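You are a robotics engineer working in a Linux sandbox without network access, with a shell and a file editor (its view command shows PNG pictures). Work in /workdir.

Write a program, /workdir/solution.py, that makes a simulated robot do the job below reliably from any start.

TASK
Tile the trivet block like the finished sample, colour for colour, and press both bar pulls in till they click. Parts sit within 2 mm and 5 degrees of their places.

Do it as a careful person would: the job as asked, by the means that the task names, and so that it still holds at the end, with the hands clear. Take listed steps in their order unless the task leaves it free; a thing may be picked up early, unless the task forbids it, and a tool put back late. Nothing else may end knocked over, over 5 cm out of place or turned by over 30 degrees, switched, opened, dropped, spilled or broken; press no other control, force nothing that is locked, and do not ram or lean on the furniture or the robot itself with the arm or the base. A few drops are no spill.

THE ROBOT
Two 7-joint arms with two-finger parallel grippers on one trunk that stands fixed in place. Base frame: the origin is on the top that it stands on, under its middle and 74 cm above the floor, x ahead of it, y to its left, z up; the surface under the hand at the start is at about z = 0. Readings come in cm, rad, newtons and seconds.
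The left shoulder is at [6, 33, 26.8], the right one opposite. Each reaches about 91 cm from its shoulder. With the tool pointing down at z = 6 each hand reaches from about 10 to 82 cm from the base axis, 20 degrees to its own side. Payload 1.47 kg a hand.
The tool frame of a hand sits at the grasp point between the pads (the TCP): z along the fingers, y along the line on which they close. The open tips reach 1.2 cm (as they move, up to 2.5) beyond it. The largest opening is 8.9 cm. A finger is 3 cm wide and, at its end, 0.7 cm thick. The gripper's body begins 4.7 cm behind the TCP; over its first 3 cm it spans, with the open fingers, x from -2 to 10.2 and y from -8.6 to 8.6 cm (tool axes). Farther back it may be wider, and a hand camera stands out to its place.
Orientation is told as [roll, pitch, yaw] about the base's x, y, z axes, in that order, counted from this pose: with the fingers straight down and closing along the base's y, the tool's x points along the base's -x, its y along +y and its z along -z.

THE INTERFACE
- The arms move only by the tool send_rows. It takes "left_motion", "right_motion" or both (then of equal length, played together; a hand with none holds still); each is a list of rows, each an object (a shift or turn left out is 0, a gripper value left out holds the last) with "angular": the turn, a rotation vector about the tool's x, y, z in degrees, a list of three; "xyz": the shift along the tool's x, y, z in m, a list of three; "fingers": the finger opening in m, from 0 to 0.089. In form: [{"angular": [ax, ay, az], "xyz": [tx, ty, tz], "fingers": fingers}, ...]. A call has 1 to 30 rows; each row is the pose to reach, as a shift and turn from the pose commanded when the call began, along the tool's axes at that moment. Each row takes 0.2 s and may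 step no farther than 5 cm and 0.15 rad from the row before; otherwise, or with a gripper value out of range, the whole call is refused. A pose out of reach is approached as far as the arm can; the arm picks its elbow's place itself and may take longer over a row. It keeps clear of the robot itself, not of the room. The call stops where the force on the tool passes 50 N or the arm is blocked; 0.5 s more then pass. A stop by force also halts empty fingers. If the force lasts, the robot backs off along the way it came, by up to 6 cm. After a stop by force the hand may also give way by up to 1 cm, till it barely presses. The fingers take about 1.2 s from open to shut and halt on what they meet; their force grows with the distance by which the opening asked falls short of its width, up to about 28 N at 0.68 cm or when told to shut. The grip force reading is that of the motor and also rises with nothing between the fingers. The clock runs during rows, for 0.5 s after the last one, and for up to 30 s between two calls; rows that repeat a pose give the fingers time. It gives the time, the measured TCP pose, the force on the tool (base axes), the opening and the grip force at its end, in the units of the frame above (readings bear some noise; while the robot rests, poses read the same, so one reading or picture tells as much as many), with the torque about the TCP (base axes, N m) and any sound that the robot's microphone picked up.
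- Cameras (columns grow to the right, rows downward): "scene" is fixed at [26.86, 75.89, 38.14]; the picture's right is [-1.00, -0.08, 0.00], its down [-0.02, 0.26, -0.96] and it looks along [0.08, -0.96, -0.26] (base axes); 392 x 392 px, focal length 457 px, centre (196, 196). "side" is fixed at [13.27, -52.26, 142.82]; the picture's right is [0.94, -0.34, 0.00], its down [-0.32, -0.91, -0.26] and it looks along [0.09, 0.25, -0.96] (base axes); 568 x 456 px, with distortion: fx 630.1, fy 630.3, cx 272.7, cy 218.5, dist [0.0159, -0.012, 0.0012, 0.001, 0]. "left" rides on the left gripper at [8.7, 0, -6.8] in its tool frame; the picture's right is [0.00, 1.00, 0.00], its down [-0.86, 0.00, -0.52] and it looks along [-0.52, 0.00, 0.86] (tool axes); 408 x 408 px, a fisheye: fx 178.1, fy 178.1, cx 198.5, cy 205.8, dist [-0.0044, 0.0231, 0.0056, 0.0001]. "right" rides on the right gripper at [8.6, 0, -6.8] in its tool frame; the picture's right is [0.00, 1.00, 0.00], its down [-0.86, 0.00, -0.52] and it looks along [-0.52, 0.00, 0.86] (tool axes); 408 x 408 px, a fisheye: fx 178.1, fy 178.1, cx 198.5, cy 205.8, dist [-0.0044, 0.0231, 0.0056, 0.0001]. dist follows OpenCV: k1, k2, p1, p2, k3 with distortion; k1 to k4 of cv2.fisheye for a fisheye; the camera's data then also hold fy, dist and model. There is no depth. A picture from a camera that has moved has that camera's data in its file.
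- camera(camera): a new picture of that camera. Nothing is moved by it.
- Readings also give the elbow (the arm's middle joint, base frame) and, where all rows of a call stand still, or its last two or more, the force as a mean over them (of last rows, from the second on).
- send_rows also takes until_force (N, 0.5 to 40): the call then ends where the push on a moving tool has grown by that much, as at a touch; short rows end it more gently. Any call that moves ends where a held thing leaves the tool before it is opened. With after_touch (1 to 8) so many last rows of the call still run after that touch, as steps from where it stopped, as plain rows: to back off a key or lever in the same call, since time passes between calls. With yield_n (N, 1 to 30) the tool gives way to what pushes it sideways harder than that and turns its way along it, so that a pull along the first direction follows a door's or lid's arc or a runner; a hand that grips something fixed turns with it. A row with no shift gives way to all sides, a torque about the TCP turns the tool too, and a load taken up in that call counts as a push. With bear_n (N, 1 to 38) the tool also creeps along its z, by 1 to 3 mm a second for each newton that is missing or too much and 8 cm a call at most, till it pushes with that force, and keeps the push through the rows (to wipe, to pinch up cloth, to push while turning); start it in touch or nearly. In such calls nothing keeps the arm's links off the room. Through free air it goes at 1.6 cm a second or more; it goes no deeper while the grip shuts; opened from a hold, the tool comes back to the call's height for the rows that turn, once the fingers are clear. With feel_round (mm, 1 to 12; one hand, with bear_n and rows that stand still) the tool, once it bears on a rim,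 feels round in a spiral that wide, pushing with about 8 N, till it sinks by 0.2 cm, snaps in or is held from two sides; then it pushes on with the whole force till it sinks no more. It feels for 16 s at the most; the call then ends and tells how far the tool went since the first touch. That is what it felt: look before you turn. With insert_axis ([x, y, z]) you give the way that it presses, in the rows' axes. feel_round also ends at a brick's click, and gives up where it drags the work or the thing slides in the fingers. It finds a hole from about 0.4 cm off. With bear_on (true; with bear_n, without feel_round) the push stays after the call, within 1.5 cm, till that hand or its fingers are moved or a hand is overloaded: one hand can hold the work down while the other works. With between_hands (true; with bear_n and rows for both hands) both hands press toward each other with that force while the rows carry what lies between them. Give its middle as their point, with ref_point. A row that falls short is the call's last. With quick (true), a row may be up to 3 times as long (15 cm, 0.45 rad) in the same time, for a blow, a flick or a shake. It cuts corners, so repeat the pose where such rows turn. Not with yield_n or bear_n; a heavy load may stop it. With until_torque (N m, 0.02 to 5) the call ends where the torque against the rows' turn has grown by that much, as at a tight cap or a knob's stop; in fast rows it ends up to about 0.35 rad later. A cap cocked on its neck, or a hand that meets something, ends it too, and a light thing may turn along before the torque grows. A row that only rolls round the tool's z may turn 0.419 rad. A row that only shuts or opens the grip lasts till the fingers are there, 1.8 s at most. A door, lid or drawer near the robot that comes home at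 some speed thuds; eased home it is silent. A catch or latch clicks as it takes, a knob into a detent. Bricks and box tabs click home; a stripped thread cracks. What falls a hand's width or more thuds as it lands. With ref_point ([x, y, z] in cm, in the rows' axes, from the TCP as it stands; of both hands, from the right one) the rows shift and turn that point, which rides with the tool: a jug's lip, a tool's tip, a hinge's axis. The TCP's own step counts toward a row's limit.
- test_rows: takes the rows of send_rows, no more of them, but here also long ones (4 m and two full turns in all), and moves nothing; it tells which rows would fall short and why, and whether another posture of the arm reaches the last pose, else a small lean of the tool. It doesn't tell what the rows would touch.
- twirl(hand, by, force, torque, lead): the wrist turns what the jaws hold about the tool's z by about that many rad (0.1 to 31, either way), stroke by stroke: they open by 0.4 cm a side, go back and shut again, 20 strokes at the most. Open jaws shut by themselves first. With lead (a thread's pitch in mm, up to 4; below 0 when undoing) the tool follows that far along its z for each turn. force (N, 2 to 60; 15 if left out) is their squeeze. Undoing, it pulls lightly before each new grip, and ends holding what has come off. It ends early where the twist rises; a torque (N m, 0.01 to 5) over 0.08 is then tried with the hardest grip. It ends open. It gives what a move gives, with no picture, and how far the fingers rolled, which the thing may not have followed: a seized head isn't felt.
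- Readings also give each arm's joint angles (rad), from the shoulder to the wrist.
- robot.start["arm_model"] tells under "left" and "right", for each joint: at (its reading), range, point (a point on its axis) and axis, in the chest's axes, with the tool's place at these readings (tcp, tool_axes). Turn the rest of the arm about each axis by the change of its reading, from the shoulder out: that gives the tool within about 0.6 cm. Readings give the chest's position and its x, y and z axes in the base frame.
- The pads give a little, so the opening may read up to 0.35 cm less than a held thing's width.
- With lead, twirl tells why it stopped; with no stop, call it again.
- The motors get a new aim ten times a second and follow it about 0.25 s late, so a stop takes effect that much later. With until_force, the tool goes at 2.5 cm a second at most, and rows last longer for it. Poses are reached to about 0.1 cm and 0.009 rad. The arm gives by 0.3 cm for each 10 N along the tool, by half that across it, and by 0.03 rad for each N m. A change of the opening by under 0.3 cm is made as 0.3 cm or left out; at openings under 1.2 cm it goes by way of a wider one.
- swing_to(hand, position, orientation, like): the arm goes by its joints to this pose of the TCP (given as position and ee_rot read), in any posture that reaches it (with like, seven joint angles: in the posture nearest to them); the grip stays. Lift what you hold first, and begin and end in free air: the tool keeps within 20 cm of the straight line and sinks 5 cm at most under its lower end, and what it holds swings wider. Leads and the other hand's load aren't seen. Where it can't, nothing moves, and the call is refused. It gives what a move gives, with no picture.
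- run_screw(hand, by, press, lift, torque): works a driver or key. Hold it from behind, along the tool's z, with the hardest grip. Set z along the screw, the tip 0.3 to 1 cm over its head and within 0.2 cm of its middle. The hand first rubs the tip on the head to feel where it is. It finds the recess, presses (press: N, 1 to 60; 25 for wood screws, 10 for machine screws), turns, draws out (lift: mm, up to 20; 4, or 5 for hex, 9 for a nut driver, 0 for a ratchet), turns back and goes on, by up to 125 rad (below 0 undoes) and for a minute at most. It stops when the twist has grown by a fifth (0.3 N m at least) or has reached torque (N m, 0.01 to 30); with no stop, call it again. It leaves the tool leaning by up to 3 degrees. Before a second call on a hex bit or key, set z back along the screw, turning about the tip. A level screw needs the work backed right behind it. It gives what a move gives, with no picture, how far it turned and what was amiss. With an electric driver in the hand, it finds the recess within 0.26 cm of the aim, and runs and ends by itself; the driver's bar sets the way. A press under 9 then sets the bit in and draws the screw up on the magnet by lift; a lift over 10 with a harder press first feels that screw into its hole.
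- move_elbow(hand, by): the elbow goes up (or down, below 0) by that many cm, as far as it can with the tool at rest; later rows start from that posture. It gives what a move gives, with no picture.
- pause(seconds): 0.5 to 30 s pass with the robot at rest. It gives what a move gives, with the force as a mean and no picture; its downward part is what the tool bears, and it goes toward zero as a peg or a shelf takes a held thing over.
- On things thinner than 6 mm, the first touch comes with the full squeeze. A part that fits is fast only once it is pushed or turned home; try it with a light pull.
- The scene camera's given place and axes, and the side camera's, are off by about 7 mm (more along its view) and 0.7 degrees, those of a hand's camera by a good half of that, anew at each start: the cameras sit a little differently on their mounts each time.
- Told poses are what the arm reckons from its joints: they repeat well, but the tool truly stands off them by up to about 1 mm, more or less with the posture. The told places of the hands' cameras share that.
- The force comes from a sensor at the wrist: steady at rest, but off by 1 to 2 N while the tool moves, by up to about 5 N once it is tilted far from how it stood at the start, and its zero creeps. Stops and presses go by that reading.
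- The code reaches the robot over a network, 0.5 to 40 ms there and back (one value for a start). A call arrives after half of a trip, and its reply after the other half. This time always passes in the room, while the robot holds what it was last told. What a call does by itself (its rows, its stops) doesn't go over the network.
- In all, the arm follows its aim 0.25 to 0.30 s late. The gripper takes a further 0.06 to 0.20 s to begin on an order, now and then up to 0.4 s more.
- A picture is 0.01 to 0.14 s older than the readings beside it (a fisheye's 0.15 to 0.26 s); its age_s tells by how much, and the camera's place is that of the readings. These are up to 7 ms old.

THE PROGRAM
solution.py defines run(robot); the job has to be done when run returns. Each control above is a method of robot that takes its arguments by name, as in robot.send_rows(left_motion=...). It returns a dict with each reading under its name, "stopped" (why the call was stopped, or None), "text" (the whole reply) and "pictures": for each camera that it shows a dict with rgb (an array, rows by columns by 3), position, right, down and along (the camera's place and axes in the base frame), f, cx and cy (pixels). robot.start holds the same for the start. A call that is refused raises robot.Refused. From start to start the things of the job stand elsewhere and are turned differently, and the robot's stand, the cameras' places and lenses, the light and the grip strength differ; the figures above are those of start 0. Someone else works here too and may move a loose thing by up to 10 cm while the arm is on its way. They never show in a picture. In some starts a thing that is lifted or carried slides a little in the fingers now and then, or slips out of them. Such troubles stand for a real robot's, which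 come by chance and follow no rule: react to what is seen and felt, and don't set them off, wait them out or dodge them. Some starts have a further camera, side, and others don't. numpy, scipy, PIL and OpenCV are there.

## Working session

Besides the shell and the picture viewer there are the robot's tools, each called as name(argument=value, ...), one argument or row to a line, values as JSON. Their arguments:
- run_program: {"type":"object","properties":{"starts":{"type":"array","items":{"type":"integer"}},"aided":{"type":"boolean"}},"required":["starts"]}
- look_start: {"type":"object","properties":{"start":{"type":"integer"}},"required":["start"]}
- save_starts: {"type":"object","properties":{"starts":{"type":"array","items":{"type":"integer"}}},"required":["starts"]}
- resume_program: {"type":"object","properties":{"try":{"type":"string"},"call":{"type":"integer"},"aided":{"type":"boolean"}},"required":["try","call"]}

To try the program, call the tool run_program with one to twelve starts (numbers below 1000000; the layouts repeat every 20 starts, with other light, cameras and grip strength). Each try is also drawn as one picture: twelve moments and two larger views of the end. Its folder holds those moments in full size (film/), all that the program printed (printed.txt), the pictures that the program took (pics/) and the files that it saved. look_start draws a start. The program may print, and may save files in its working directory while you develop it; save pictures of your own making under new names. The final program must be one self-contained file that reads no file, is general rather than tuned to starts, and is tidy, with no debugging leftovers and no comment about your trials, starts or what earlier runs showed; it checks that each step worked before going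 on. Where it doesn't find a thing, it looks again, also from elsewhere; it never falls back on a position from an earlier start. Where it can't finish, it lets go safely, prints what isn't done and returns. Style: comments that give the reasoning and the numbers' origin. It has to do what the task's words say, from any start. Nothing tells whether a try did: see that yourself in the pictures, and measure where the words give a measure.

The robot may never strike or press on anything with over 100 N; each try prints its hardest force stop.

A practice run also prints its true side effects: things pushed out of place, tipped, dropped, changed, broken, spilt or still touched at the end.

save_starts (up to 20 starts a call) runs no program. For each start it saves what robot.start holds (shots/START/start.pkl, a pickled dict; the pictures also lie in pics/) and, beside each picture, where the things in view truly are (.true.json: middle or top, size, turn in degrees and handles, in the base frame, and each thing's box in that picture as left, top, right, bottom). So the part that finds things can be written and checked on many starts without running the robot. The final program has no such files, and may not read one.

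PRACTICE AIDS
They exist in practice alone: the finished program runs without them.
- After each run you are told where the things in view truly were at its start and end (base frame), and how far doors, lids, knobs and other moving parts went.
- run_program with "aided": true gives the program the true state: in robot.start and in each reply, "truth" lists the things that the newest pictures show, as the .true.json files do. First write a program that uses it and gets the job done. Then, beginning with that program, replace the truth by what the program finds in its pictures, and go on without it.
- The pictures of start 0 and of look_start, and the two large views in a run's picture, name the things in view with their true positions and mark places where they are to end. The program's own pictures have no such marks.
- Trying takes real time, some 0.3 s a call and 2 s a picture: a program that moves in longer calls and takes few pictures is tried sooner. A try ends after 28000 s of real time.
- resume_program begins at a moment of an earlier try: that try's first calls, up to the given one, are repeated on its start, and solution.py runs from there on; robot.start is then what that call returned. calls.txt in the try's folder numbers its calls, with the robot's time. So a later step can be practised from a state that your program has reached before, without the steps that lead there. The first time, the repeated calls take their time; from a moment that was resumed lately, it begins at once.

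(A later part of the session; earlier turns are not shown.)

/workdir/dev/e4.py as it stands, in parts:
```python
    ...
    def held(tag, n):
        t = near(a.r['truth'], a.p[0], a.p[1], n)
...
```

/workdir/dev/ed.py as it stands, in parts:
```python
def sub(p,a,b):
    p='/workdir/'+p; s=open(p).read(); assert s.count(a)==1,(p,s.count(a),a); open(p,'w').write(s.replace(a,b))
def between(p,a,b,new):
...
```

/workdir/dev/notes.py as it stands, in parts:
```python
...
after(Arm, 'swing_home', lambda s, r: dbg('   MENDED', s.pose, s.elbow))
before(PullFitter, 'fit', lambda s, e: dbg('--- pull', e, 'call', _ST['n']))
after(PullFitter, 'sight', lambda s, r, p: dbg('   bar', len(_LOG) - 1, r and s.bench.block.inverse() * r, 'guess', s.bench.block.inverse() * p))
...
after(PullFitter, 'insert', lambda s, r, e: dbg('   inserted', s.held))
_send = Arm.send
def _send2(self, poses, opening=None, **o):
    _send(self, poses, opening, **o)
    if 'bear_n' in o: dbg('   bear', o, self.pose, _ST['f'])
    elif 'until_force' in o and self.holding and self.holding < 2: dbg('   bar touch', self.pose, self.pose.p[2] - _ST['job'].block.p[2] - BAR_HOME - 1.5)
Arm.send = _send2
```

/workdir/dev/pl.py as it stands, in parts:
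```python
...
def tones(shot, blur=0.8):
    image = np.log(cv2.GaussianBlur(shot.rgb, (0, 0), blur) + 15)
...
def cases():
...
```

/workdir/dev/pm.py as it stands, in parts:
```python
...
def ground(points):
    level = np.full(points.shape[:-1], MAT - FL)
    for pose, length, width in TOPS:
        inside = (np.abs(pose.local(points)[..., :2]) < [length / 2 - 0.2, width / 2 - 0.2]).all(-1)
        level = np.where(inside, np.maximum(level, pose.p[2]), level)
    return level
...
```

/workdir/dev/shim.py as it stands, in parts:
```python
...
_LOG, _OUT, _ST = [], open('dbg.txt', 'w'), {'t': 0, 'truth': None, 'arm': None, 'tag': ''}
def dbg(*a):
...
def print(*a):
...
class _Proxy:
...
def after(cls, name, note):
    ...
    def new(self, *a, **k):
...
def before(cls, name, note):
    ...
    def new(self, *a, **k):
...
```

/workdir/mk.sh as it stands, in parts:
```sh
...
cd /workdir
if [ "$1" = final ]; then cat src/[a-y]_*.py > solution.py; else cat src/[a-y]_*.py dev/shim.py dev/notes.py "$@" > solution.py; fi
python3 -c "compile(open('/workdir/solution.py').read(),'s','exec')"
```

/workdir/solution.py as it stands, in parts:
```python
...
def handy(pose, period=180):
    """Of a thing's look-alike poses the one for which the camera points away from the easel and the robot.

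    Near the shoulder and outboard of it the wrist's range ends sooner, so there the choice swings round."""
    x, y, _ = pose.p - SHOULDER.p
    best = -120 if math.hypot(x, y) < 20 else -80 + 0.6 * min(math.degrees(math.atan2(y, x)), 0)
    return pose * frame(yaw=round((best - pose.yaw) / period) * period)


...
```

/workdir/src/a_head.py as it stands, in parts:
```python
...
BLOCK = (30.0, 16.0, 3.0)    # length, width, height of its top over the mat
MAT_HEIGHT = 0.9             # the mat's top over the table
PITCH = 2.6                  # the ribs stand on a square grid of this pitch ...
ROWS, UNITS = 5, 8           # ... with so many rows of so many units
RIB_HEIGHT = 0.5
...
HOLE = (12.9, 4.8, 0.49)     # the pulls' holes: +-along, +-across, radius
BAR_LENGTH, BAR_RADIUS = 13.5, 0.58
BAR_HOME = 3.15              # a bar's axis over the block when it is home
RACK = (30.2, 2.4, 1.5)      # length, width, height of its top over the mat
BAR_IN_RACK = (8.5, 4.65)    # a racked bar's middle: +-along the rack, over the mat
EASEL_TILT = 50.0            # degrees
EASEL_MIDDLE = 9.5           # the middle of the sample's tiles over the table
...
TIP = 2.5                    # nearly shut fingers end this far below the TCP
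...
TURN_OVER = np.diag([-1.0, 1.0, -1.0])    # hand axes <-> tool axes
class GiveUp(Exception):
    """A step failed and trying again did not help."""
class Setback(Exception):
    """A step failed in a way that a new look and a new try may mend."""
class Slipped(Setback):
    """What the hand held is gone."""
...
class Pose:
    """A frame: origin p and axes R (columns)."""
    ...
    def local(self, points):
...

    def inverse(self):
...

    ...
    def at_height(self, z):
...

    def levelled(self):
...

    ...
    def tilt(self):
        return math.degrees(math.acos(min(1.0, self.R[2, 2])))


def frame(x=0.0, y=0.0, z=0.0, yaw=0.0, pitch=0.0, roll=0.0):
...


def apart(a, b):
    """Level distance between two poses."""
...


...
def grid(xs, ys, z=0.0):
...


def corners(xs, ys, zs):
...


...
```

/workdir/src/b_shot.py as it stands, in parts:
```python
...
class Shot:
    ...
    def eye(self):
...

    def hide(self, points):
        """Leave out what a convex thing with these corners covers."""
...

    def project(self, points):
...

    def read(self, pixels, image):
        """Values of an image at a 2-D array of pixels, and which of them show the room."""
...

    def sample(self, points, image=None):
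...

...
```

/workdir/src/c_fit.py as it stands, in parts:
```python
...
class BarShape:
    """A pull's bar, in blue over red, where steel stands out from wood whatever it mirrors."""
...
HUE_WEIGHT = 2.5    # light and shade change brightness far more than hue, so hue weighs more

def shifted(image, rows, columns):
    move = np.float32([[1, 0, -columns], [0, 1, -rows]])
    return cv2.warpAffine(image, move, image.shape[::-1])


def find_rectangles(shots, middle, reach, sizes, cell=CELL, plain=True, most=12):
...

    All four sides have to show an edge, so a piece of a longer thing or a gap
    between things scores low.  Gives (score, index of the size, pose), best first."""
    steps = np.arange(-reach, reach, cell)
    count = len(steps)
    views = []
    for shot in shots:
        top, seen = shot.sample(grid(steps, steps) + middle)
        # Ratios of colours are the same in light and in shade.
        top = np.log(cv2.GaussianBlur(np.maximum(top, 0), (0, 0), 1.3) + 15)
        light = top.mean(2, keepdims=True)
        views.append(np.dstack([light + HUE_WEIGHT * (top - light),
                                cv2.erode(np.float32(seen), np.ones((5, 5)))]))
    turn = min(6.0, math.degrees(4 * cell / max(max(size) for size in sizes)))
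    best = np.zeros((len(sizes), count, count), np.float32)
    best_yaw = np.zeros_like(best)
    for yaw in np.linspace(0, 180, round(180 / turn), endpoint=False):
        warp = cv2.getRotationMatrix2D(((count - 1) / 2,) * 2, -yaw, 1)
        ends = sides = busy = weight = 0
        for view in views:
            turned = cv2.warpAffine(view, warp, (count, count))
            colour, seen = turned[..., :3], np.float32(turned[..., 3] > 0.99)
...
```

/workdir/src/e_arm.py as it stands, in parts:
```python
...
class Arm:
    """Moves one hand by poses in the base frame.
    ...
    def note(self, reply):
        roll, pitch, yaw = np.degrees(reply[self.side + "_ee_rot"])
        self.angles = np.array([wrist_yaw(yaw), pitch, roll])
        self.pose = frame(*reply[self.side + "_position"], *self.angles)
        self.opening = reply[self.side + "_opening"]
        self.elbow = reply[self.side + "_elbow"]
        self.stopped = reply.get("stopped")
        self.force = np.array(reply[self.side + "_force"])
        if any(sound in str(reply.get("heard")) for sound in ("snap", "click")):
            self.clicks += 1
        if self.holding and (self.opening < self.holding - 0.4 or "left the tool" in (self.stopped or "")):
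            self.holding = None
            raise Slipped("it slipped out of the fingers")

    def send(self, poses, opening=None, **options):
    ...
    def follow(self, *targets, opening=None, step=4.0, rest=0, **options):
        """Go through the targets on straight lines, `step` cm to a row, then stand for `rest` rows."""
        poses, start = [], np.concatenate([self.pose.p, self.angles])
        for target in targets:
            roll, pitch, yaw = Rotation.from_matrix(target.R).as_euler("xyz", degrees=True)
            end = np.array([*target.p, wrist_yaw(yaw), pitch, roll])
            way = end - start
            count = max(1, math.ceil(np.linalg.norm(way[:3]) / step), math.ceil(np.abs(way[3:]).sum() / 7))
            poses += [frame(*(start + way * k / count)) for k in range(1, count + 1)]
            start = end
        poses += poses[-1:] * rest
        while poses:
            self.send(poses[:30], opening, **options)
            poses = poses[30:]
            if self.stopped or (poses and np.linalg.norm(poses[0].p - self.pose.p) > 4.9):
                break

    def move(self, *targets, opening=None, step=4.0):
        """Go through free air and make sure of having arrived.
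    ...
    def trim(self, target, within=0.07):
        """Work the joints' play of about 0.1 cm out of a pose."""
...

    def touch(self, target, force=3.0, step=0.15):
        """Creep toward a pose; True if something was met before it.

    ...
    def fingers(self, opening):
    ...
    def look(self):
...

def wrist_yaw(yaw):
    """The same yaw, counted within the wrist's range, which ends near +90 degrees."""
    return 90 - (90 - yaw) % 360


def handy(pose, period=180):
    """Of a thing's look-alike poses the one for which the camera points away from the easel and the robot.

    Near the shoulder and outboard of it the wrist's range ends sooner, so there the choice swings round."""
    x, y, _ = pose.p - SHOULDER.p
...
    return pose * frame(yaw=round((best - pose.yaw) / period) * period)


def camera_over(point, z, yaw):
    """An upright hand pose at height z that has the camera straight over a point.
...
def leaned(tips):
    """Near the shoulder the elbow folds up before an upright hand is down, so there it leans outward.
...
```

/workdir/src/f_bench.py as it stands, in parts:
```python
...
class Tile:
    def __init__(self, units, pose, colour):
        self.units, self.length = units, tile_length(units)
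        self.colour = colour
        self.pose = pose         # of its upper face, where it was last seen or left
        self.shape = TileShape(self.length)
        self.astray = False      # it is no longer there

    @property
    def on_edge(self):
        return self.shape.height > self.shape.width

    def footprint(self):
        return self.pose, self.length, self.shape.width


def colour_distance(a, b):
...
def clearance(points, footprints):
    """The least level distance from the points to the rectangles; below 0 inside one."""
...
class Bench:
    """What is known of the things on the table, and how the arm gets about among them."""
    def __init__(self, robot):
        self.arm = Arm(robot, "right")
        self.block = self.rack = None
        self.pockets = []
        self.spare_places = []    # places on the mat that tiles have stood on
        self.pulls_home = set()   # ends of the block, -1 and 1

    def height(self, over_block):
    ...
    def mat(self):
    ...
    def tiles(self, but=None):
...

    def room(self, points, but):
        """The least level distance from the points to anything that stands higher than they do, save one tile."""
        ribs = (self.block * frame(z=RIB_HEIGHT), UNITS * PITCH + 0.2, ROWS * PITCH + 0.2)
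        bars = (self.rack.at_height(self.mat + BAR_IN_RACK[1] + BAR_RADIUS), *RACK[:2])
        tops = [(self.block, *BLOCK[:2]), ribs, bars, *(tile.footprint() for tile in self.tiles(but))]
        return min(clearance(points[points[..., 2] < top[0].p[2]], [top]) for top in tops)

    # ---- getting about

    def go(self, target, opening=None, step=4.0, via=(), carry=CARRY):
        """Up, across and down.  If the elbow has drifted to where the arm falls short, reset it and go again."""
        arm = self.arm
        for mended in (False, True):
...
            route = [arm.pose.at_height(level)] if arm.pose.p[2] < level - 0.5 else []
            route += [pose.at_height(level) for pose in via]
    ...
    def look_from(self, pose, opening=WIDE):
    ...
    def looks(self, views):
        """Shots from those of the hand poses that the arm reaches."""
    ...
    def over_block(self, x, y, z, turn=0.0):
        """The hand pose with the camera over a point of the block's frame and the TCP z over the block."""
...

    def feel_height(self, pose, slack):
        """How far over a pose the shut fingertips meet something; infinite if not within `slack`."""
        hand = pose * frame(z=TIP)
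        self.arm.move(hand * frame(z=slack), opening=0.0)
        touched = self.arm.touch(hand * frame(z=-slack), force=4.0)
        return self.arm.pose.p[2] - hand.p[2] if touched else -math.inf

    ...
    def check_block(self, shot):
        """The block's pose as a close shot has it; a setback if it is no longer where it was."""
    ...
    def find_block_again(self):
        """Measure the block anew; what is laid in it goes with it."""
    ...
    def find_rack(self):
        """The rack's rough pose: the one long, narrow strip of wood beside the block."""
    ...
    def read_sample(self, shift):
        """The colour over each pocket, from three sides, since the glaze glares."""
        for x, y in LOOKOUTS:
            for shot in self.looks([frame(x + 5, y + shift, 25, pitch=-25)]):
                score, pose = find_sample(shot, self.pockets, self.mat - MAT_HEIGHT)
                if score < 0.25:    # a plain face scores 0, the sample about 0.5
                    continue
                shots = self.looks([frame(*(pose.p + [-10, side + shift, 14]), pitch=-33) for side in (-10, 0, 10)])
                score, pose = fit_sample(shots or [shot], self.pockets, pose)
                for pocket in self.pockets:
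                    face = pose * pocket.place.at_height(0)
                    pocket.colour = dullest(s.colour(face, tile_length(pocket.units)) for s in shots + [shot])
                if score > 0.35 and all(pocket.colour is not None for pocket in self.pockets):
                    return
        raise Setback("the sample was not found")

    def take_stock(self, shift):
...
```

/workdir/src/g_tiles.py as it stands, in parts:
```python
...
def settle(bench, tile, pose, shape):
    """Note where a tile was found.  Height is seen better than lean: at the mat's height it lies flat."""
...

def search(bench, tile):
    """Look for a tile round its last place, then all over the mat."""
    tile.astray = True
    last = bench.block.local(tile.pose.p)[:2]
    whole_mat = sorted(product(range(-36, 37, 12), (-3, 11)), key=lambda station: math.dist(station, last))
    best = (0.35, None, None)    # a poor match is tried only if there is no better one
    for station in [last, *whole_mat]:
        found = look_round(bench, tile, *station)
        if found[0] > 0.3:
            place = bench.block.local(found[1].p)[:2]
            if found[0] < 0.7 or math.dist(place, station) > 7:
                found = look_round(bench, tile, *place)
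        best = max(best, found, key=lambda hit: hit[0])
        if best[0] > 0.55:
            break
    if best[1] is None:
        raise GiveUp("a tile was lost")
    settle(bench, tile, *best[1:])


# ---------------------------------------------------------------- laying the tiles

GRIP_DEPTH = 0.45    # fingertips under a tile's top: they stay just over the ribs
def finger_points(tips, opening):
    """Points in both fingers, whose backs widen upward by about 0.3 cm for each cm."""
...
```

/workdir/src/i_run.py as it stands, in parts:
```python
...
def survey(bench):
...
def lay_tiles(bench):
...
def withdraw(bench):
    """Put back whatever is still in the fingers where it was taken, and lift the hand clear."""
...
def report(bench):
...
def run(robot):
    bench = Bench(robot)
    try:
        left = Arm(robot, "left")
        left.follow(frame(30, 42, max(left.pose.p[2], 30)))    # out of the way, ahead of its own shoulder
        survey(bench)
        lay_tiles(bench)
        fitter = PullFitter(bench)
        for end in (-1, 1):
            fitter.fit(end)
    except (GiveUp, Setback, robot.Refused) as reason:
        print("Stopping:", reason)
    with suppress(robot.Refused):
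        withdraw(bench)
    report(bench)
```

View /workdir/v/a.png

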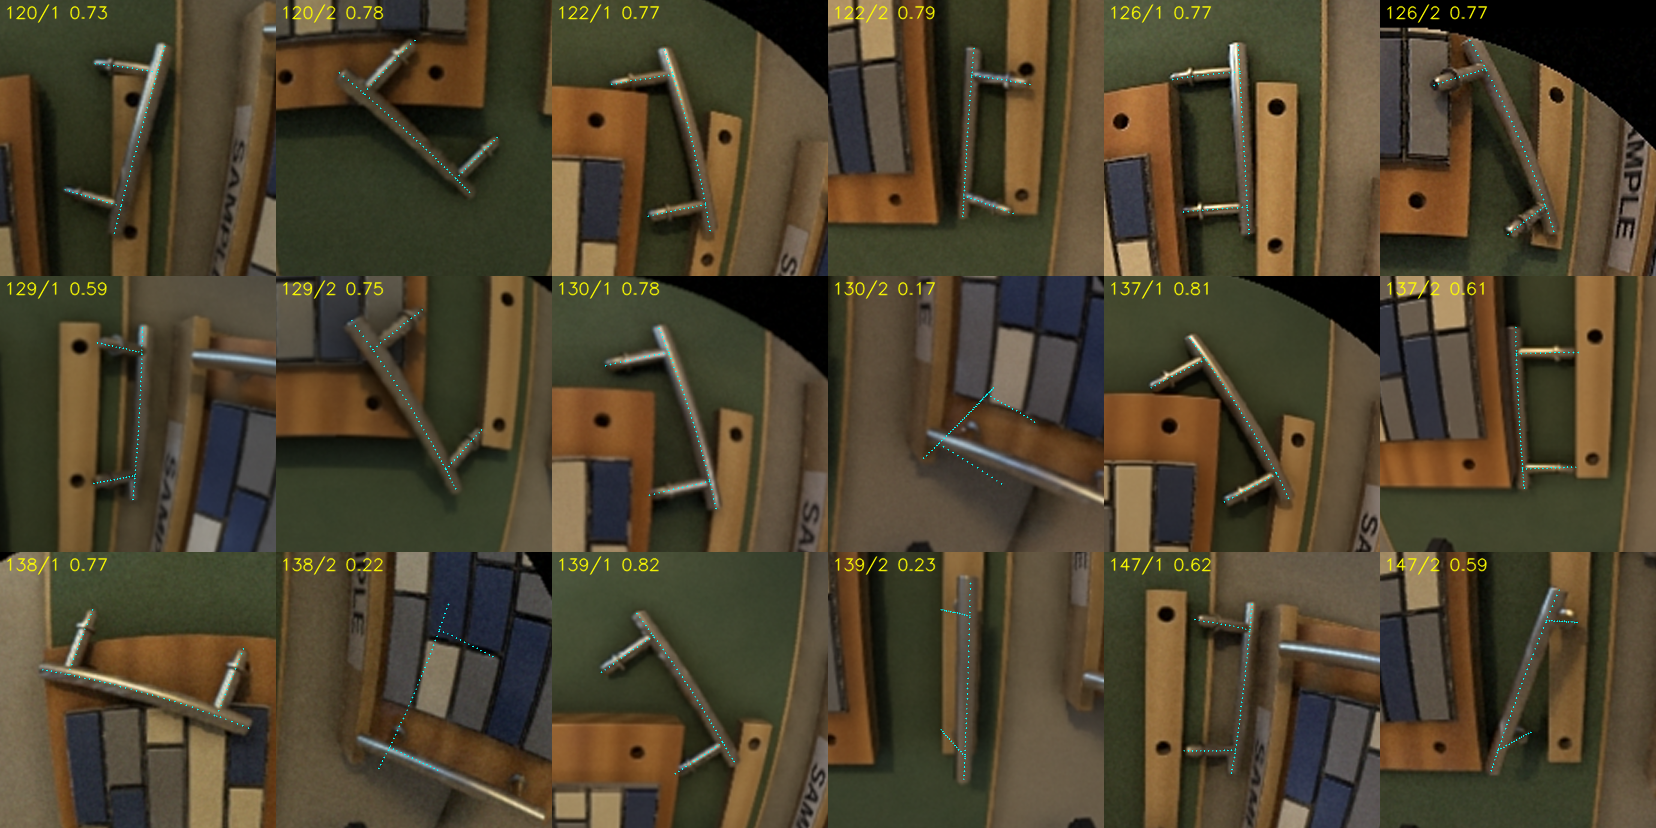

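```bash
cd /workdir/dev && python3 - <<'E'
s=open('pm.py').read()
s=s.replace("for pose, length, width in TOPS:","for pose, length, width in TOPS[:int(os.environ.get('NT', 3))]:")
s=s.replace("> 0.9)\n","> float(os.environ.get('CL', 0.9)))\n")
open('pm.py','w').write(s)
E
export EF=0 HIDE=0 ES=0.2 K=0.05; python3 pm.py > /tmp/r0 & NT=0 python3 pm.py > /tmp/r1; wait;  NT=0 CL=-1 python3 pm.py > /tmp/r2 & NT=0 CL=-1 K=0.1 python3 pm.py > /tmp/r3; wait; paste <(cut -c1-62 /tmp/r1) <(cut -c7-62 /tmp/r2) <(cut -c7-62 /tmp/r3) | sed 's/  */ /g'
```

```text
120 1 [0.73, 0.73] [-10.5 14.9 -0.8] [-0.21 -0.9 -0.38] 0.0	[0.73, 0.73] [-10.5 14.9 -0.8] [-0.21 -0.89 -0.4 ] 0.1	[0.69, 0.69] [-10.5 14.9 -0.8] [-0.21 -0.9 -0.38] 0.0
120 2 [0.78, 0.78] [17.4 3.6 -0.3] [-0.74 0.67 -0.09] 0.0	[0.78, 0.78] [17.4 3.6 -0.3] [-0.74 0.67 -0.1 ] 0.0	[0.75, 0.75] [17.4 3.6 -0.3] [-0.73 0.67 -0.08] 0.0
122 1 [0.77, 0.77] [-12.7 11.7 -1.5] [ 0.29 -0.96 0. ] 0.0	[0.77, 0.77] [-12.7 11.7 -1.5] [ 0.29 -0.96 0. ] 0.0	[0.74, 0.74] [-12.7 11.8 -1.5] [ 0.29 -0.96 0.02] 0.0
122 2 [0.79, 0.79] [ 8.9 10.2 -2.3] [0.08 0.88 0.47] 0.0	[0.79, 0.79] [ 8.9 10.2 -2.3] [0.08 0.87 0.48] 0.0	[0.76, 0.76] [ 8.9 10.2 -2.3] [0.08 0.87 0.48] 0.0
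126 1 [0.77, 0.77] [-11.2 12.3 -2.2] [ 0.04 -1. -0.01] 0.0	[0.77, 0.77] [-11.2 12.3 -2.3] [ 0.04 -1. 0.01] 0.0	[0.73, 0.73] [-11.1 12.3 -2.3] [ 0.04 -1. 0.01] 0.0
126 2 [0.77, 0.77] [ 8.1 11.1 -0.2] [ 0.53 -0.75 0.4 ] 0.0	[0.77, 0.77] [ 8.1 11.1 -0.2] [ 0.52 -0.75 0.41] 0.0	[0.73, 0.73] [ 8.1 11.2 -0.2] [ 0.53 -0.75 0.4 ] 0.0
129 1 [0.59, 0.59] [-8.6 19.2 -3.3] [-0.02 -0.81 0.59] 0.0	[0.64, 0.64] [-8.5 19.2 -3.3] [-0.04 -0.82 0.58] 0.0	[0.58, 0.58] [-8.6 19.1 -3.3] [-0.02 -0.79 0.61] 0.0
129 2 [0.75, 0.75] [13.4 7.2 1.2] [-0.68 0.66 -0.31] 0.0	[0.75, 0.75] [13.4 7.2 1.2] [-0.68 0.67 -0.29] 0.0	[0.71, 0.71] [13.4 7.2 1.2] [-0.68 0.67 -0.29] 0.0
130 1 [0.79, 0.79] [-14.2 11.1 -1.7] [ 0.31 -0.95 -0.04] 0.0	[0.79, 0.79] [-14.2 11. -1.6] [ 0.31 -0.95 -0.07] 0.0	[0.75, 0.75] [-14.2 11.1 -1.6] [ 0.31 -0.95 -0.05] 0.0
130 2 [0.19, 0.18] [ 8.8 24.7 1.6] [-0.08 0.81 0.58] 0.8	[0.22, 0.21] [ 8.3 25.9 0.3] [-0.03 0.6 0.8 ] 1.1	[0.13, 0.13] [ 3.5 27.1 -0.5] [ 0.13 -0.78 0.61] 0.8
137 1 [0.81, 0.81] [-14.5 10. -1.7] [ 0.55 -0.84 0.02] 0.0	[0.81, 0.81] [-14.5 10. -1.7] [ 0.55 -0.84 0.02] 0.0	[0.77, 0.77] [-14.5 10. -1.7] [ 0.55 -0.83 -0.01] 0.0
137 2 [0.61, 0.61] [ 9.7 8.8 -2.1] [ 0.02 1. -0.09] 0.1	[0.61, 0.61] [ 9.7 8.8 -2. ] [ 0.02 0.99 -0.13] 0.0	[0.58, 0.58] [ 9.7 8.8 -2.1] [ 0.02 0.99 -0.1 ] 0.0
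138 1 [0.77, 0.77] [-11.3 -1.5 1.5] [-0.92 0.35 -0.17] 0.0	[0.77, 0.77] [-11.3 -1.5 1.4] [-0.93 0.34 -0.14] 0.0	[0.74, 0.74] [-11.2 -1.4 1.4] [-0.93 0.33 -0.12] 0.0
138 2 [0.22, 0.22] [7.2 1.6 1.4] [-0.37 0.81 -0.45] 0.5	[0.3, 0.27] [ 1.3 25.2 1.9] [-0.1 0.56 -0.82] 1.0	[0.22, 0.21] [11.2 26.3 4.7] [-0.21 0.04 0.98] 10.0
139 1 [0.82, 0.82] [-17.1 8.8 -1.9] [ 0.61 -0.79 0.02] 0.0	[0.82, 0.82] [-17.1 8.8 -1.9] [ 0.61 -0.79 -0.02] 0.0	[0.78, 0.78] [-17.1 8.8 -1.9] [ 0.61 -0.79 -0.01] 0.0
139 2 [0.25, 0.24] [ 8.1 14.7 1.1] [ 0.1 -0.18 -0.98] 0.2	[0.29, 0.28] [ 9. 14.6 1.2] [ 0.04 0.43 -0.9 ] 0.7	[0.2, 0.2] [ 9.4 14.6 1. ] [-0.01 0.44 -0.9 ] 0.0
147 1 [0.62, 0.62] [-8. 20.6 -3.3] [-0.05 -0.95 0.3 ] 0.1	[0.62, 0.62] [-8. 20.6 -3.3] [-0.05 -0.95 0.32] 0.0	[0.53, 0.53] [-8. 20.8 -3.3] [-0.07 -0.94 0.35] 0.0
147 2 [0.61, 0.61] [ 7.9 11.4 1.5] [ 0.12 0.43 -0.9 ] 0.0	[0.69, 0.69] [ 7.8 11.4 1.5] [ 0.14 0.38 -0.92] 0.1	[0.67, 0.67] [ 7.8 11.4 1.5] [ 0.13 0.38 -0.92] 0.1
```

```bash
cd /workdir && ls runs | tail -3 && grep -n "carry" src/*.py | head -20 && grep -n "hypot(x, y)" src/e_arm.py && sed -n 1,45p dev/pm.py
```

```text
019_start149
019_start150
019_start151
src/f_bench.py:80:    def go(self, target, opening=None, step=4.0, via=(), carry=CARRY):
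src/f_bench.py:84:            level = max(target.p[2], self.height(carry) if self.block else 0)
src/h_pulls.py:60:        bench.go(hand * frame(z=2.5), carry=PULL_CARRY)
src/h_pulls.py:77:        bench.go(hover * home, step=2.5, carry=PULL_CARRY)
129:    best = -120 if math.hypot(x, y) < 25 else -80 + 0.6 * min(math.degrees(math.atan2(y, x)), 0)
from pl import *
class Change:
    def __init__(self, before, after, ground):
        self.shot = after
        pixels = [shot.project(ground).reshape(-1, 2) for shot in (before, after)]
        warp = cv2.estimateAffine2D(*pixels)[0]
        old, free = (cv2.warpAffine(image, warp, after.free.shape) for image in (tones(before), before.free))
        new = tones(after)
        difference = new - old - np.median((new - old)[after.free > 0], 0)
        size = np.linalg.norm(difference - 0.6 * difference.mean(2, keepdims=True), axis=2)
        self.free = free
        red, green, blue = np.moveaxis(new, 2, 0) / HUE_WEIGHT
        steel = np.exp(-np.maximum(green - (red + blue) / 2 - G0, 0) / 0.1 - np.maximum(red - blue - 0.6, 0) / 0.2)
        self.image = np.dstack([difference, steel * size ** 2 / (size ** 2 + K ** 2)]); self.new = new
        after.free = after.free & free
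K = float(os.environ.get('K', 0.2)); EF = float(os.environ.get('EF', 0.3)); ES = float(os.environ.get('ES', 0.35))
def rate(changes, places, turns):
    axis = places[:, None] + np.einsum("nij,mj->nmi", turns, RODS[:, :3])
    along = np.einsum("nij,mj->nmi", turns, RODS[:, 3:6])
    total = weight = 0
    for change in changes:
        shot = change.shot
        beside = np.cross(axis - shot.eye.p, along)
        beside /= np.linalg.norm(beside, axis=2, keepdims=True)
        middle = shot.project(axis)
        radius = shot.project(axis + beside * RODS[:, 6:]) - middle
        pixel = 1.2 * radius / np.linalg.norm(radius, axis=2, keepdims=True)
        sides = []
        for way in (-1, 1):
            px = [middle + way * (radius + k * pixel) for k in (-1, 1)]
            (inside, seen), (outside, _) = (shot.read(p, change.image) for p in px)
            step = np.linalg.norm((inside - outside)[..., :3], axis=2)
            step = np.minimum(step, np.linalg.norm(shot.read(px[0], change.new)[0] - shot.read(px[1], change.new)[0], axis=2))
            sides.append(seen * np.maximum(inside[..., 3], 0) * (EF + (1 - EF) * step / (step + ES)))
        # a post in line with the bar tells nothing
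        up = np.cross(places - shot.eye.p, turns[:, :, 0]); up /= np.linalg.norm(up, axis=1, keepdims=True)
        clear = (RODS[:, 2] == 0) | (np.abs((up * turns[:, :, 2]).sum(1)[:, None] * RODS[:, 2]) > float(os.environ.get('CL', 0.9)))
        total = total + clear * np.sqrt(sides[0] * sides[1]); weight = weight + clear * seen
    s = total / np.maximum(weight, 2)
    sunk = (ground(axis) + RODS[:, 6] - axis[..., 2]).max(1)
    return (s[:, :16].mean(1) + np.sqrt(s[:, 16:22].mean(1) * s[:, 22:].mean(1))) / 2 - 0.3 * np.maximum(sunk - 0.2, 0)
def ground(points):
    level = np.full(points.shape[:-1], MAT - FL)
    for pose, length, width in TOPS[:int(os.environ.get('NT', 3))]:
        inside = (np.abs(pose.local(points)[..., :2]) < [length / 2 - 0.2, width / 2 - 0.2]).all(-1)
```

```bash
cd /workdir/dev && python3 - <<'E'
from ed import *
sub('src/e_arm.py','math.hypot(x, y) < 25 else','math.hypot(x, y) < 20 else')
sub('src/a_head.py','''BAR_HOME = 3.15 ''','''POST_RADIUS = 0.45           # a bar stands on two posts, which end in its pins
BAR_HOME = 3.15 ''')
sub('src/a_head.py','''EASEL_TILT = 50.0 ''','''EASEL = (32.0, 12.4)         # length and depth, seen from above
EASEL_TILT = 50.0 ''')
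sub('src/a_head.py','''    @property
    def tilt(self):''','''    @property
    def angles(self):
        """Yaw, pitch and roll; the yaw counts within the wrist's range, which ends near +90 degrees."""
        roll, pitch, yaw = Rotation.from_matrix(self.R).as_euler("xyz", degrees=True)
        return np.array([90 - (90 - yaw) % 360, pitch, roll])

    @property
    def tilt(self):''')
sub('src/a_head.py','min(1.0, self.R[2, 2])','np.clip(self.R[2, 2], -1, 1)')
sub('src/e_arm.py','''        roll, pitch, yaw = np.degrees(reply[self.side + "_ee_rot"])
        self.angles = np.array([wrist_yaw(yaw), pitch, roll])
        self.pose = frame(*reply[self.side + "_position"], *self.angles)
''','''        self.pose = frame(*reply[self.side + "_position"], *np.degrees(reply[self.side + "_ee_rot"])[::-1])
''')
sub('src/e_arm.py','''np.concatenate([self.pose.p, self.angles])
        for target in targets:
            roll, pitch, yaw = Rotation.from_matrix(target.R).as_euler("xyz", degrees=True)
            end = np.array([*target.p, wrist_yaw(yaw), pitch, roll])
''','''np.concatenate([self.pose.p, self.pose.angles])
        for target in targets:
            end = np.concatenate([target.p, target.angles])
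''')
between('src/e_arm.py','def wrist_yaw(yaw):','def handy(','')
sub('src/c_fit.py','''def shifted(image''','''def tones(image, blur):
    """Log colours, in which a step is the same in light and in shade."""
    image = np.log(cv2.GaussianBlur(np.maximum(image, 0), (0, 0), blur) + 15)
    light = image.mean(2, keepdims=True)
    return light + HUE_WEIGHT * (image - light)


def shifted(image''')
between('src/c_fit.py','        # Ratios of colours are the same','    turn = min(6.0','''        views.append(np.dstack([tones(top, 1.3), cv2.erode(np.float32(seen), np.ones((5, 5)))]))
''')
sub('src/f_bench.py','''        self.block = self.rack = None
''','''        self.block = self.rack = self.easel = None    # the poses of their tops
''')
sub('src/f_bench.py','''        self.pulls_home = set()   # ends of the block, -1 and 1
''','''        self.racked = [-1, 1]     # the ends of the rack whose pull is waiting
        self.pulls_home = set()   # the ends of the block that have theirs
''')
between('src/f_bench.py','    def room(self, points, but):','    # ---- getting about','''    def racked_bar(self, end):
        return self.rack.at_height(self.mat + BAR_IN_RACK[1]) * frame(end * BAR_IN_RACK[0])

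    def fitted_bar(self, end):
        """The pose of a bar that is home; its y points off the block's end."""
        return self.block * frame(end * HOLE[0], 0, BAR_HOME, -90 * end)

    def room(self, points, but=None):
        """The least level distance from the points to anything that stands higher than they do, save one tile."""
        ribs = (self.block * frame(z=RIB_HEIGHT), UNITS * PITCH + 0.2, ROWS * PITCH + 0.2)
        bars = [*map(self.racked_bar, self.racked), *map(self.fitted_bar, self.pulls_home)]
        tops = [(self.block, *BLOCK[:2]), ribs, (self.rack, *RACK[:2]), (self.easel, *EASEL),
                *((bar * frame(z=BAR_RADIUS), BAR_LENGTH, RACK[1]) for bar in bars),
                *(tile.footprint() for tile in self.tiles(but))]
        return min(clearance(points[points[..., 2] < top[0].p[2]], [top]) for top in tops)

''')
sub('src/f_bench.py','''for pocket in self.pockets):
                    return
        raise Setback("the sample was not''','''for pocket in self.pockets):
                    self.easel = pose.levelled().at_height(2 * EASEL_MIDDLE)
                    return
        raise Setback("the sample was not''')
sub('src/f_bench.py','''    def feel_height(self''','''    def search(self, last, look_round):
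        """Look for a thing round its last place, then all over the mat.  Gives the best find, or None.

        `look_round` takes a point of the block's frame and gives (score, pose, ...).  A thing in
        plain view scores 0.6 or more, look-alikes mostly under 0.3; a poor match is a last resort."""
        last = self.block.local(last.p)[:2]
        whole_mat = sorted(product(range(-36, 37, 12), (-3, 11)), key=lambda station: math.dist(station, last))
        best = (0.35,)
        for station in [last, *whole_mat]:
            found = look_round(*station)
            if found[0] > 0.3:
                place = self.block.local(found[1].p)[:2]
                if found[0] < 0.7 or math.dist(place, station) > 7:
                    found = look_round(*place)
            best = max(best, found, key=lambda hit: hit[0])
            if best[0] > 0.55:
                break
        return best[1:] or None

    def feel_height(self''')
between('src/g_tiles.py','def search(bench, tile):','# ---------------------------------------------------------------- laying','''def search(bench, tile):
    tile.astray = True
    found = bench.search(tile.pose, lambda x, y: look_round(bench, tile, x, y))
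    if not found:
        raise GiveUp("a tile was lost")
    settle(bench, tile, *found)


''')
sub('src/i_run.py','''        fitter = PullFitter(bench)
        for end in (-1, 1):
            fitter.fit(end)
''','''        while bench.racked:
            PullFitter(bench).fit()
''')
open('/workdir/src/h_pulls.py','w').write('''

# ---------------------------------------------------------------- finding a fallen pull

# Points on a pull's axes, 16 on the bar and 6 on each post: place, direction, radius.
RODS = np.array([(x, 0, 0, 1, 0, 0, BAR_RADIUS) for x in np.linspace(-0.475, 0.475, 16) * BAR_LENGTH]
                + [(x, 0, -z, 0, 0, 1, POST_RADIUS) for x in (-HOLE[1], HOLE[1]) for z in (1.1, 1.6, 2.1, 2.6, 3.6, 4)])


class Change:
    """What is new in a shot since an earlier one from the same place.

    Steel has no colour of its own, and joints and edges look like rods: a pull is told by being new."""

    def __init__(self, before, after, ground):
        self.shot, self.now = after, tones(after.rgb, 0.8)
        warp = cv2.estimateAffine2D(*(shot.project(ground).reshape(-1, 2) for shot in (before, after)))[0]
        self.new = self.now - cv2.warpAffine(tones(before.rgb, 0.8), warp, after.free.shape)
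        self.new -= np.median(self.new[after.free > 0], 0)
        # Shadows change brightness too, so that counts less; 0.08 is twice the grain.
        size = np.linalg.norm(self.new - 0.6 * self.new.mean(2, keepdims=True), axis=2)
        red, green, blue = np.moveaxis(self.now, 2, 0) / HUE_WEIGHT
        like_mat, like_wood = np.maximum(green - (red + blue) / 2 - 0.1, 0), np.maximum(red - blue - 0.6, 0)
        self.steel = size ** 2 / (size ** 2 + 0.08 ** 2) * np.exp(-like_mat / 0.1 - like_wood / 0.2)

    def rods(self, points, along):
        """How much each point of RODS looks like new steel between two new edges, and which are in view."""
        shot = self.shot
        beside = np.cross(points - shot.eye.p, along)
        middle = shot.project(points)
        radius = shot.project(points + beside / np.linalg.norm(beside, axis=2, keepdims=True) * RODS[:, 6:]) - middle
        pixel = 1.2 * radius / np.linalg.norm(radius, axis=2, keepdims=True)
        both = 1.0
        for way in (-1, 1):
            inside, outside = middle + way * (radius - pixel), middle + way * (radius + pixel)
            step = np.minimum(*(np.linalg.norm(shot.read(inside, image)[0] - shot.read(outside, image)[0], axis=2)
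                                for image in (self.now, self.new)))
            steel, seen = shot.read(inside, self.steel)
            both = both * seen * np.maximum(steel, 0) * step / (step + 0.2)
        return np.sqrt(both), seen


def mean_of_views(looks):
    """The mean of (values, in view) pairs; what only one shot shows counts half."""
    return sum(values * seen for values, seen in looks) / np.maximum(sum(seen for _, seen in looks), 2)


def spot_pull(changes, middle, dice):
    """The likeliest pose of a pull within 14 cm of a point on the table: (score, pose).

    It may lie any way at all, so thousands of guesses are rated and the best ones varied ever less."""
    def rate(places, turns):
        points, along = (np.einsum("nij,mj->nmi", turns.as_matrix(), RODS[:, k:k + 3]) for k in (0, 3))
        points += places[:, None]
        rods = mean_of_views([change.rods(points, along) for change in changes])
        bar, post, other_post = (part.mean(1) for part in np.split(rods, (16, 22), axis=1))
        sunk = np.maximum(middle[2] + 0.3 - points[..., 2], 0).max(1)
        return (bar + np.sqrt(post * other_post)) / 2 - 0.3 * sunk

    # The first guesses run through two of the places where all shots show new steel.
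    steps = np.arange(-14, 14, 0.5)
    cells = np.concatenate([grid(steps, steps, z) for z in np.arange(0.5, 9, 0.5)]) + middle
    steel = mean_of_views([change.shot.sample(cells, change.steel) for change in changes])
    a, b = dice.choice(cells.reshape(-1, 3)[np.argsort(-steel.ravel())[:600]], (2, 12000))
    apt = np.argsort(np.abs(np.linalg.norm(b - a, axis=1) - 0.65 * BAR_LENGTH))[:6000]
    places, (x, y, z) = (a + b)[apt] / 2, (b - a)[apt].T
    turns = Rotation.from_euler("xyz", np.stack([dice.uniform(-np.pi, np.pi, len(apt)),
                                                 -np.arctan2(z, np.hypot(x, y)), np.arctan2(y, x)], 1))
    # The bar fixes all but the place along it and the roll, so those two vary most.
    for keep, wide, narrow in ((200, 1.5, 0.2), (200, 1.0, 0.15), (100, 0.5, 0.12), (100, 0.25, 0.1),
                               (40, 0.12, 0.08), (10, 0.06, 0.05), (4, 0.03, 0.03)):
        best = np.argsort(-rate(places, turns))[:keep].repeat(4000 // keep)
        shift, swing, roll = (dice.normal(size=(len(best), 3)) * spread
                              for spread in ([wide, narrow, narrow], [0, narrow / 5, narrow / 5], [wide, 0, 0]))
        places = places[best] + turns[best].apply(shift)
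        turns = turns[best] * Rotation.from_rotvec(swing) * Rotation.from_rotvec(roll)
    scores = rate(places, turns)
    return scores.max(), Pose(places[scores.argmax()], turns.as_matrix()[scores.argmax()])


# ---------------------------------------------------------------- fitting the pulls

PINS = 1.3            # how far the pins go into their holes
PULL_CARRY = 9.5      # TCP over the block: the pins clear the other pull
BAR_OPENING = 2.6     # 0.7 cm of play on either side of a bar
LAY_BY = (27, 5)      # in the block's frame: once the tiles are laid, the mat is free here
LYING = frame(roll=90)    # a pull on its side, with its pins toward +y


class PullFitter:
    """Takes the next pull from the rack and presses it home in the block.

    A pull that has fallen is first laid flat on the mat.  Taken from there, its
    pins point sideways, so the hand turns level to stand it in the block."""

    def __init__(self, bench):
        self.bench, self.arm = bench, bench.arm
        self.slot = bench.racked.pop(0)
        self.last = bench.racked_bar(self.slot)    # where the pull was last known to be
        self.held = None                           # its pose in the hand
        self.dice = np.random.default_rng(0)
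        # Should it fall, these show how everything looked without it.
        self.before = bench.looks([bench.over_block(x, y, 14) for k, x in enumerate(range(-22, 39, 12))
                                   for y in (2, 13)[::(-1) ** k]])

    def fit(self):
        arm, end, arm.clicks = self.arm, None, 0
        for attempt in range(12):
            try:
                if arm.holding and attempt % 2 == 0:    # it may sit askew in the fingers
                    self.lay_down()
                if end is None and (arm.holding or self.pick() or self.take_up()):
                    end = self.insert()
                if end and not self.stands(end):
                    end = None
                if end:
                    return self.press(end)
            except Setback as setback:
                print(f"a pull: {setback}")
                if isinstance(setback, Slipped):
                    self.last = arm.pose
        raise GiveUp("a pull could not be fitted")

    # ---- taking it

    def pick(self):
        """Take the pull from the rack, seen from straight above; False if it is not there."""
        bench, slot = self.bench, self.bench.racked_bar(self.slot)
        shot = bench.look_from(camera_over(slot.p, bench.height(PULL_CARRY), slot.yaw), BAR_OPENING)
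        best, bar = 2.0, None    # both sides and one end, each seen by two thirds; only ends over wood show
        for along, across in product((0, -0.5, 0.5, -1, 1), (0, -0.5, 0.5)):
            seen, support = fit(BarShape(), slot * frame(along, across), [shot], (0.4, 0.4, 0, 0, 0, 3), (5, 2.5, 1.5))
            score = support.get(2, 0) + support.get(3, 0) + max(support.get(0, 0), support.get(1, 0))
            if score > best + 0.05:
                best, bar = score, seen
        return bar is not None and self.grip(bar, bar * frame(z=-1.0))

    def grip(self, pull, tips):
        """Shut on the pull with the fingertips at a pose; False if that did not work."""
        arm, hand = self.arm, tips * frame(z=TIP)
        self.bench.go(hand * frame(z=3), BAR_OPENING, carry=PULL_CARRY)
        arm.trim(hand * frame(z=3))
        arm.touch(hand, force=4.0, step=0.3)
        x, _, z = arm.pose.local(hand.p)
        self.held = frame(x, 0, z) * hand.inverse() * pull    # the pads centre and square it
        if z > -0.5 and not arm.grip(2 * BAR_RADIUS):
            arm.fingers(BAR_OPENING)
        return bool(arm.holding)

    def look_round(self, x, y):
        bench = self.bench
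        middle = (bench.block * frame(x, y)).at_height(bench.mat - MAT_HEIGHT)
        ground = middle(grid((-10, 0, 10), (-10, 0, 10), BLOCK[2]))
        nearest = sorted(self.before, key=lambda shot: apart(shot.eye, middle * frame(-3)))[:4]
        changes = [Change(shot, again, ground) for shot in nearest for again in bench.looks([shot.hand])]
        return spot_pull(changes, middle.p, self.dice) if changes else (0.0, None)

    def take_up(self):
        """Find the pull and grip it.  True if it is now held so that it can be fitted."""
        bench = self.bench
        found = bench.search(self.last, self.look_round)
        if not found:
            bench.find_rack()
            raise Setback("it was not found")
        self.last = pull = found[0]
        lying = min((pull * frame(yaw=turn) * LYING.inverse() for turn in (0, 180)), key=lambda pose: pose.tilt)
        flat = lying.levelled().at_height(bench.mat + BAR_RADIUS)
        if lying.tilt < 20 and apart(flat, bench.block * frame(*LAY_BY)) < 5 and -260 < flat.angles[0] < -30:
            return self.grip(flat * LYING, flat * frame(z=-GRIP_DEPTH))
        if self.grip(pull, self.plan_grip(pull)):
            self.lay_down()
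        return False

    def plan_grip(self, pull):
        """The fingertips' pose at the bar between the posts, or else at a post, wherever they have room."""
        rods = [pull * frame(x) for x in np.linspace(-2.4, 2.4, 5)]
        rods += [pull * frame(x, 0, -z, pitch=90) for x in (-HOLE[1], HOLE[1]) for z in (2.4, 2.8, 3.2)]

        def tips(rod):
            return leaned(handy(rod.levelled()) * frame(z=-GRIP_DEPTH))

        def merit(rod):
            # A level rod near the middle holds best; a little chance keeps a bad choice from repeating.
            room = min(self.bench.room(finger_points(tips(rod), BAR_OPENING)), 0.3)
            return 3 * room - abs(rod.R[2, 0]) - 0.05 * math.dist(rod.p, pull.p) + self.dice.uniform(0, 0.2)

        return tips(max(rods, key=merit))

    def lay_down(self):
        """Put the held pull on its side on the mat, turned so that the wrist manages this grip and the next."""
        bench, arm = self.bench, self.arm
        self.last = (bench.block * frame(*LAY_BY)).at_height(bench.mat)
        ways = [(frame(yaw=yaw) * LYING * frame(yaw=turn) * self.held.inverse(), yaw)
                for yaw in range(-240, -59, 15) for turn in (0, 180)]
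        hand, _ = min(ways, key=lambda way: way[0].tilt + max(abs(way[0].angles[0] + 150), abs(way[1] + 150)))
        # Leaning farther, the gripper would meet the mat; the pull topples the rest of the way.
        turned = frame(0, 0, 0, *np.clip(hand.angles, [-360, -20, -35], [360, 20, 35]))
        hand = frame(*self.last.p) * turned * frame(*-self.held.p)
        bench.go(hand.at_height(bench.height(PULL_CARRY + 2)), step=2.5)
        arm.touch(hand, force=4.0, step=0.4)
        self.let_go()

    def let_go(self):
        self.arm.fingers(BAR_OPENING)
        self.arm.move(self.arm.pose * frame(z=3))

    # ---- fitting it

    def insert(self):
        """Stand the held pull in two holes and let go.  Gives the end of the block."""
        bench, arm = self.bench, self.arm
        upright = self.held.tilt < 45
        end = (min if upright else max)({-1, 1} - bench.pulls_home)    # a level hand reaches the right end best
        self.last = bar = bench.fitted_bar(end)
        hover = frame(z=PINS + 1.2)
        bench.go(hover * bar * self.held.inverse(), step=2.5, carry=PULL_CARRY)
        if upright:
            self.check_aim()
        home = bar * self.held.inverse()
        arm.trim(hover * home)
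        arm.touch(home, force=4.0)
        # The holes forgive 0.1 cm, no more than the arm's own error.  A pin on a hole's
        # edge slips in under a light push; feeling round finds the holes from 0.4 cm off.
        for options in ({}, {"feel_round": 4, "insert_axis": (TURN_OVER @ -home.R[2]).tolist()})[not upright:]:
            if arm.pose.p[2] > home.p[2] + PINS / 2:
                arm.send([arm.pose] * 8, bear_n=8, **options)
        if arm.pose.p[2] > home.p[2] + PINS / 2:
            raise Setback("its pins did not find the holes")
        self.let_go()
        return end

    def check_aim(self):
        """See whether the bar has slid in the fingers, and that the block is still under it."""
        shot = self.arm.look()
        seen, support = fit(BarShape(), shot.hand * self.held, [shot], (0.3, 0.05, 0, 0, 0, 0), (5, 2.5, 1.5))
        if support.get(1, 0) > 0.5:    # the end under the camera
            slide = shot.hand.local(seen.p)[0] - self.held.p[0]
            self.held = self.held * frame(slide if abs(slide) > 0.35 else slide / 2)
        shot.hide(seen(corners((-7, 7), (-0.8, 0.8), (0.6, -BAR_HOME - PINS))))
        if self.bench.check_block(shot) is None:
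            self.bench.find_block_again()
            raise Setback("the block was not where it had been")

    def bar_top(self, end):
        """The fingertips' pose across the middle of a bar that is home."""
        return handy(self.bench.fitted_bar(end) * frame(z=BAR_RADIUS, yaw=90))

    def stands(self, end):
        bench, top = self.bench, self.bar_top(end)
        bench.go(top.at_height(bench.height(PULL_CARRY)), 0.0)
        return abs(bench.feel_height(top, PINS + 0.3)) < PINS + 0.2

    def press(self, end):
        """With the fingertips on the bar, bear on it harder and harder till it clicks."""
        bench, arm, top = self.bench, self.arm, self.bar_top(end)
        for force in (10, 16, 22, 28, 33, 38):    # push fits take 5 to 35 N
            if not arm.clicks:
                # Under load the arm bends aside and would cock the pins; it gives 0.015 cm for each newton.
                aim = frame(*(0.015 * arm.force[:2])) * top.at_height(arm.pose.p[2])
                arm.send([aim] * 8, bear_n=force)
        if not arm.clicks:
            arm.send([arm.pose * frame(z=-0.2)] * 3)    # 7 N more
        proud = bench.feel_height(top, 1.0)
        arm.move(arm.pose.at_height(bench.height(PULL_CARRY)))
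        if not (arm.clicks and abs(proud) < 0.25):
            raise Setback("it did not click home")
        bench.pulls_home.add(end)
''')
s=open('notes.py').read()
a=s.index("before(PullFitter, 'fit'"); b=s.index("_send = Arm.send")
s=s[:a]+'''before(PullFitter, 'fit', lambda s: dbg('--- pull', s.slot, 'call', _ST['n']))
after(PullFitter, 'pick', lambda s, r: r or dbg('   NOT IN RACK', len(_LOG) - 1))
after(PullFitter, 'grip', lambda s, r, p, t: dbg('   bar held' if r and abs(s.held.tilt) < 1 else '   GRIP', r, s.held, s.held.angles, s.arm.opening, s.bench.block.inverse() * t))
after(PullFitter, 'look_round', lambda s, r, x, y: dbg('   PULL AT', len(_LOG) - 1, r[0], r[1] and s.bench.block.local(r[1].p), r[1] and -(s.bench.block.inverse() * r[1]).R[:, 2]))
after(PullFitter, 'lay_down', lambda s, r: dbg('   LAID', s.arm.pose, s.arm.pose.angles))
after(PullFitter, 'insert', lambda s, r: dbg('   inserted', s.held))
'''+s[b:]
s=s.replace("self.pose.p[2] - _ST['job'].block.p[2] - BAR_HOME - 1.5)","self.pose.p[2] - _ST['job'].block.p[2] - BAR_HOME - 1.5 * (self.pose.tilt < 45))")
open('notes.py','w').write(s)
open('x3.py','w').write('''
# injected pull drops; the tiles are laid first unless resumed or SKIP
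_RNG = None
_send3 = Arm.send
def _send4(self, poses, opening=None, **o):
    if _ST.get('drop') and self.holding and len(poses) > 6 and not o:
        _ST['drop'] = False
        k = int(_RNG.integers(1, len(poses) - 2)); rows = []
        for i, pose in enumerate(poses[:k + 3]):
            step = self.pose.inverse() * pose
            rows.append({"xyz": (TURN_OVER @ step.p / 100).tolist(), "angular": (TURN_OVER @ Rotation.from_matrix(step.R).as_rotvec(degrees=True)).tolist()})
            if i >= k: rows[-1]['fingers'] = 0.03
        self.holding = None; self.note(self.robot.send_rows(right_motion=rows))
        dbg('   INJECT drop at', _ST['job'].block.local(self.pose.p), k, len(poses))
        raise Slipped('injected')
    return _send3(self, poses, opening, **o)
Arm.send = _send4
def experiment(robot):
    global _RNG
    _RNG = np.random.default_rng(int(np.asarray(robot.start['pictures']['right']['rgb']).sum()) + SEED)
    bench = Bench(robot); left = Arm(robot, 'left'); left.follow(frame(30, 42, max(left.pose.p[2], 30)))
    survey(bench); _ST['tile'] = bench.pockets[0].tile
    lay_tiles(bench)
    which = _RNG.choice(WHICH)
    try:
        while bench.racked:
            f = PullFitter(bench); _ST['drop'] = which in (0, f.slot)
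            f.fit()
    except GiveUp as e: dbg('GIVEUP', e)
    withdraw(bench); report(bench)
SEED, WHICH = 0, (-1, 1)
''')
E
cd .. && sed -i 's/\\|   bear\\|HEARD/\\|   bear\\|   bar touch\\|HEARD/' lg.sh && cat >> dev/o23.py <<'E'
from off import *
import re
exec(open('pl.py').read().split('def hide_pull')[1].split('def cases')[1].split("if __name__")[0].join(['def cases','']))
for d,k,b,rack,A,B,at in cases():
    middle=np.array([*at[:2],b.p[2]-3.9]); t=time.time()
    near=np.argsort([np.linalg.norm((s.eye.p-middle+b.R[:,0]*3)[:2]) for s in A])[:4]
    ch=[Change(A[i],B[i],grid((-10,0,10),(-10,0,10),3)+middle) for i in near]
    sc,p=spot_pull(ch,middle,np.random.default_rng(0)); q=b.inverse()*p
    print(d[-3:],k,round(float(sc),2),q.p.round(1),(-q.R[:,2]).round(2),'%.1f'%(time.time()-t))
E
cd dev && python3 o23.py; cd .. && ./mk.sh dev/x3.py
```

```text
120 1 0.71 [-10.5  14.9  -0.8] [-0.21 -0.9  -0.39] 1.6
120 2 0.77 [17.4  3.6 -0.3] [-0.74  0.67 -0.08] 1.5
122 1 0.75 [-12.7  11.8  -1.4] [ 0.3  -0.95 -0.03] 1.5
122 2 0.78 [ 8.9 10.2 -2.3] [0.08 0.87 0.48] 1.5
126 1 0.75 [-11.2  12.3  -2.3] [ 0.04 -1.    0.01] 1.5
126 2 0.75 [ 8.1 11.1 -0.1] [ 0.53 -0.76  0.38] 1.7
129 1 0.61 [-8.6 19.1 -3.4] [-0.02 -0.8   0.6 ] 1.4
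129 2 0.73 [13.4  7.2  1.2] [-0.68  0.67 -0.3 ] 1.3
130 1 0.76 [-14.2  11.   -1.7] [ 0.31 -0.95 -0.05] 1.5
130 2 0.2 [ 8.6 25.9  1.7] [-0.11  0.81  0.58] 1.6
137 1 0.79 [-14.5  10.   -1.7] [ 0.55 -0.84  0.01] 1.6
137 2 0.59 [ 9.7  8.8 -2.1] [ 0.02  0.99 -0.11] 1.6
138 1 0.75 [-11.3  -1.5   1.5] [-0.93  0.34 -0.15] 1.5
138 2 0.26 [ 1.  28.5  0.3] [0.76 0.42 0.5 ] 1.5
139 1 0.8 [-17.1   8.8  -1.9] [ 0.61 -0.79  0.01] 1.4
139 2 0.23 [ 9.  14.6  1.2] [ 0.04  0.43 -0.9 ] 1.5
147 1 0.56 [-8.  20.8 -3.3] [-0.07 -0.93  0.35] 1.5
147 2 0.68 [ 7.8 11.4  1.5] [ 0.15  0.42 -0.9 ] 1.6
```

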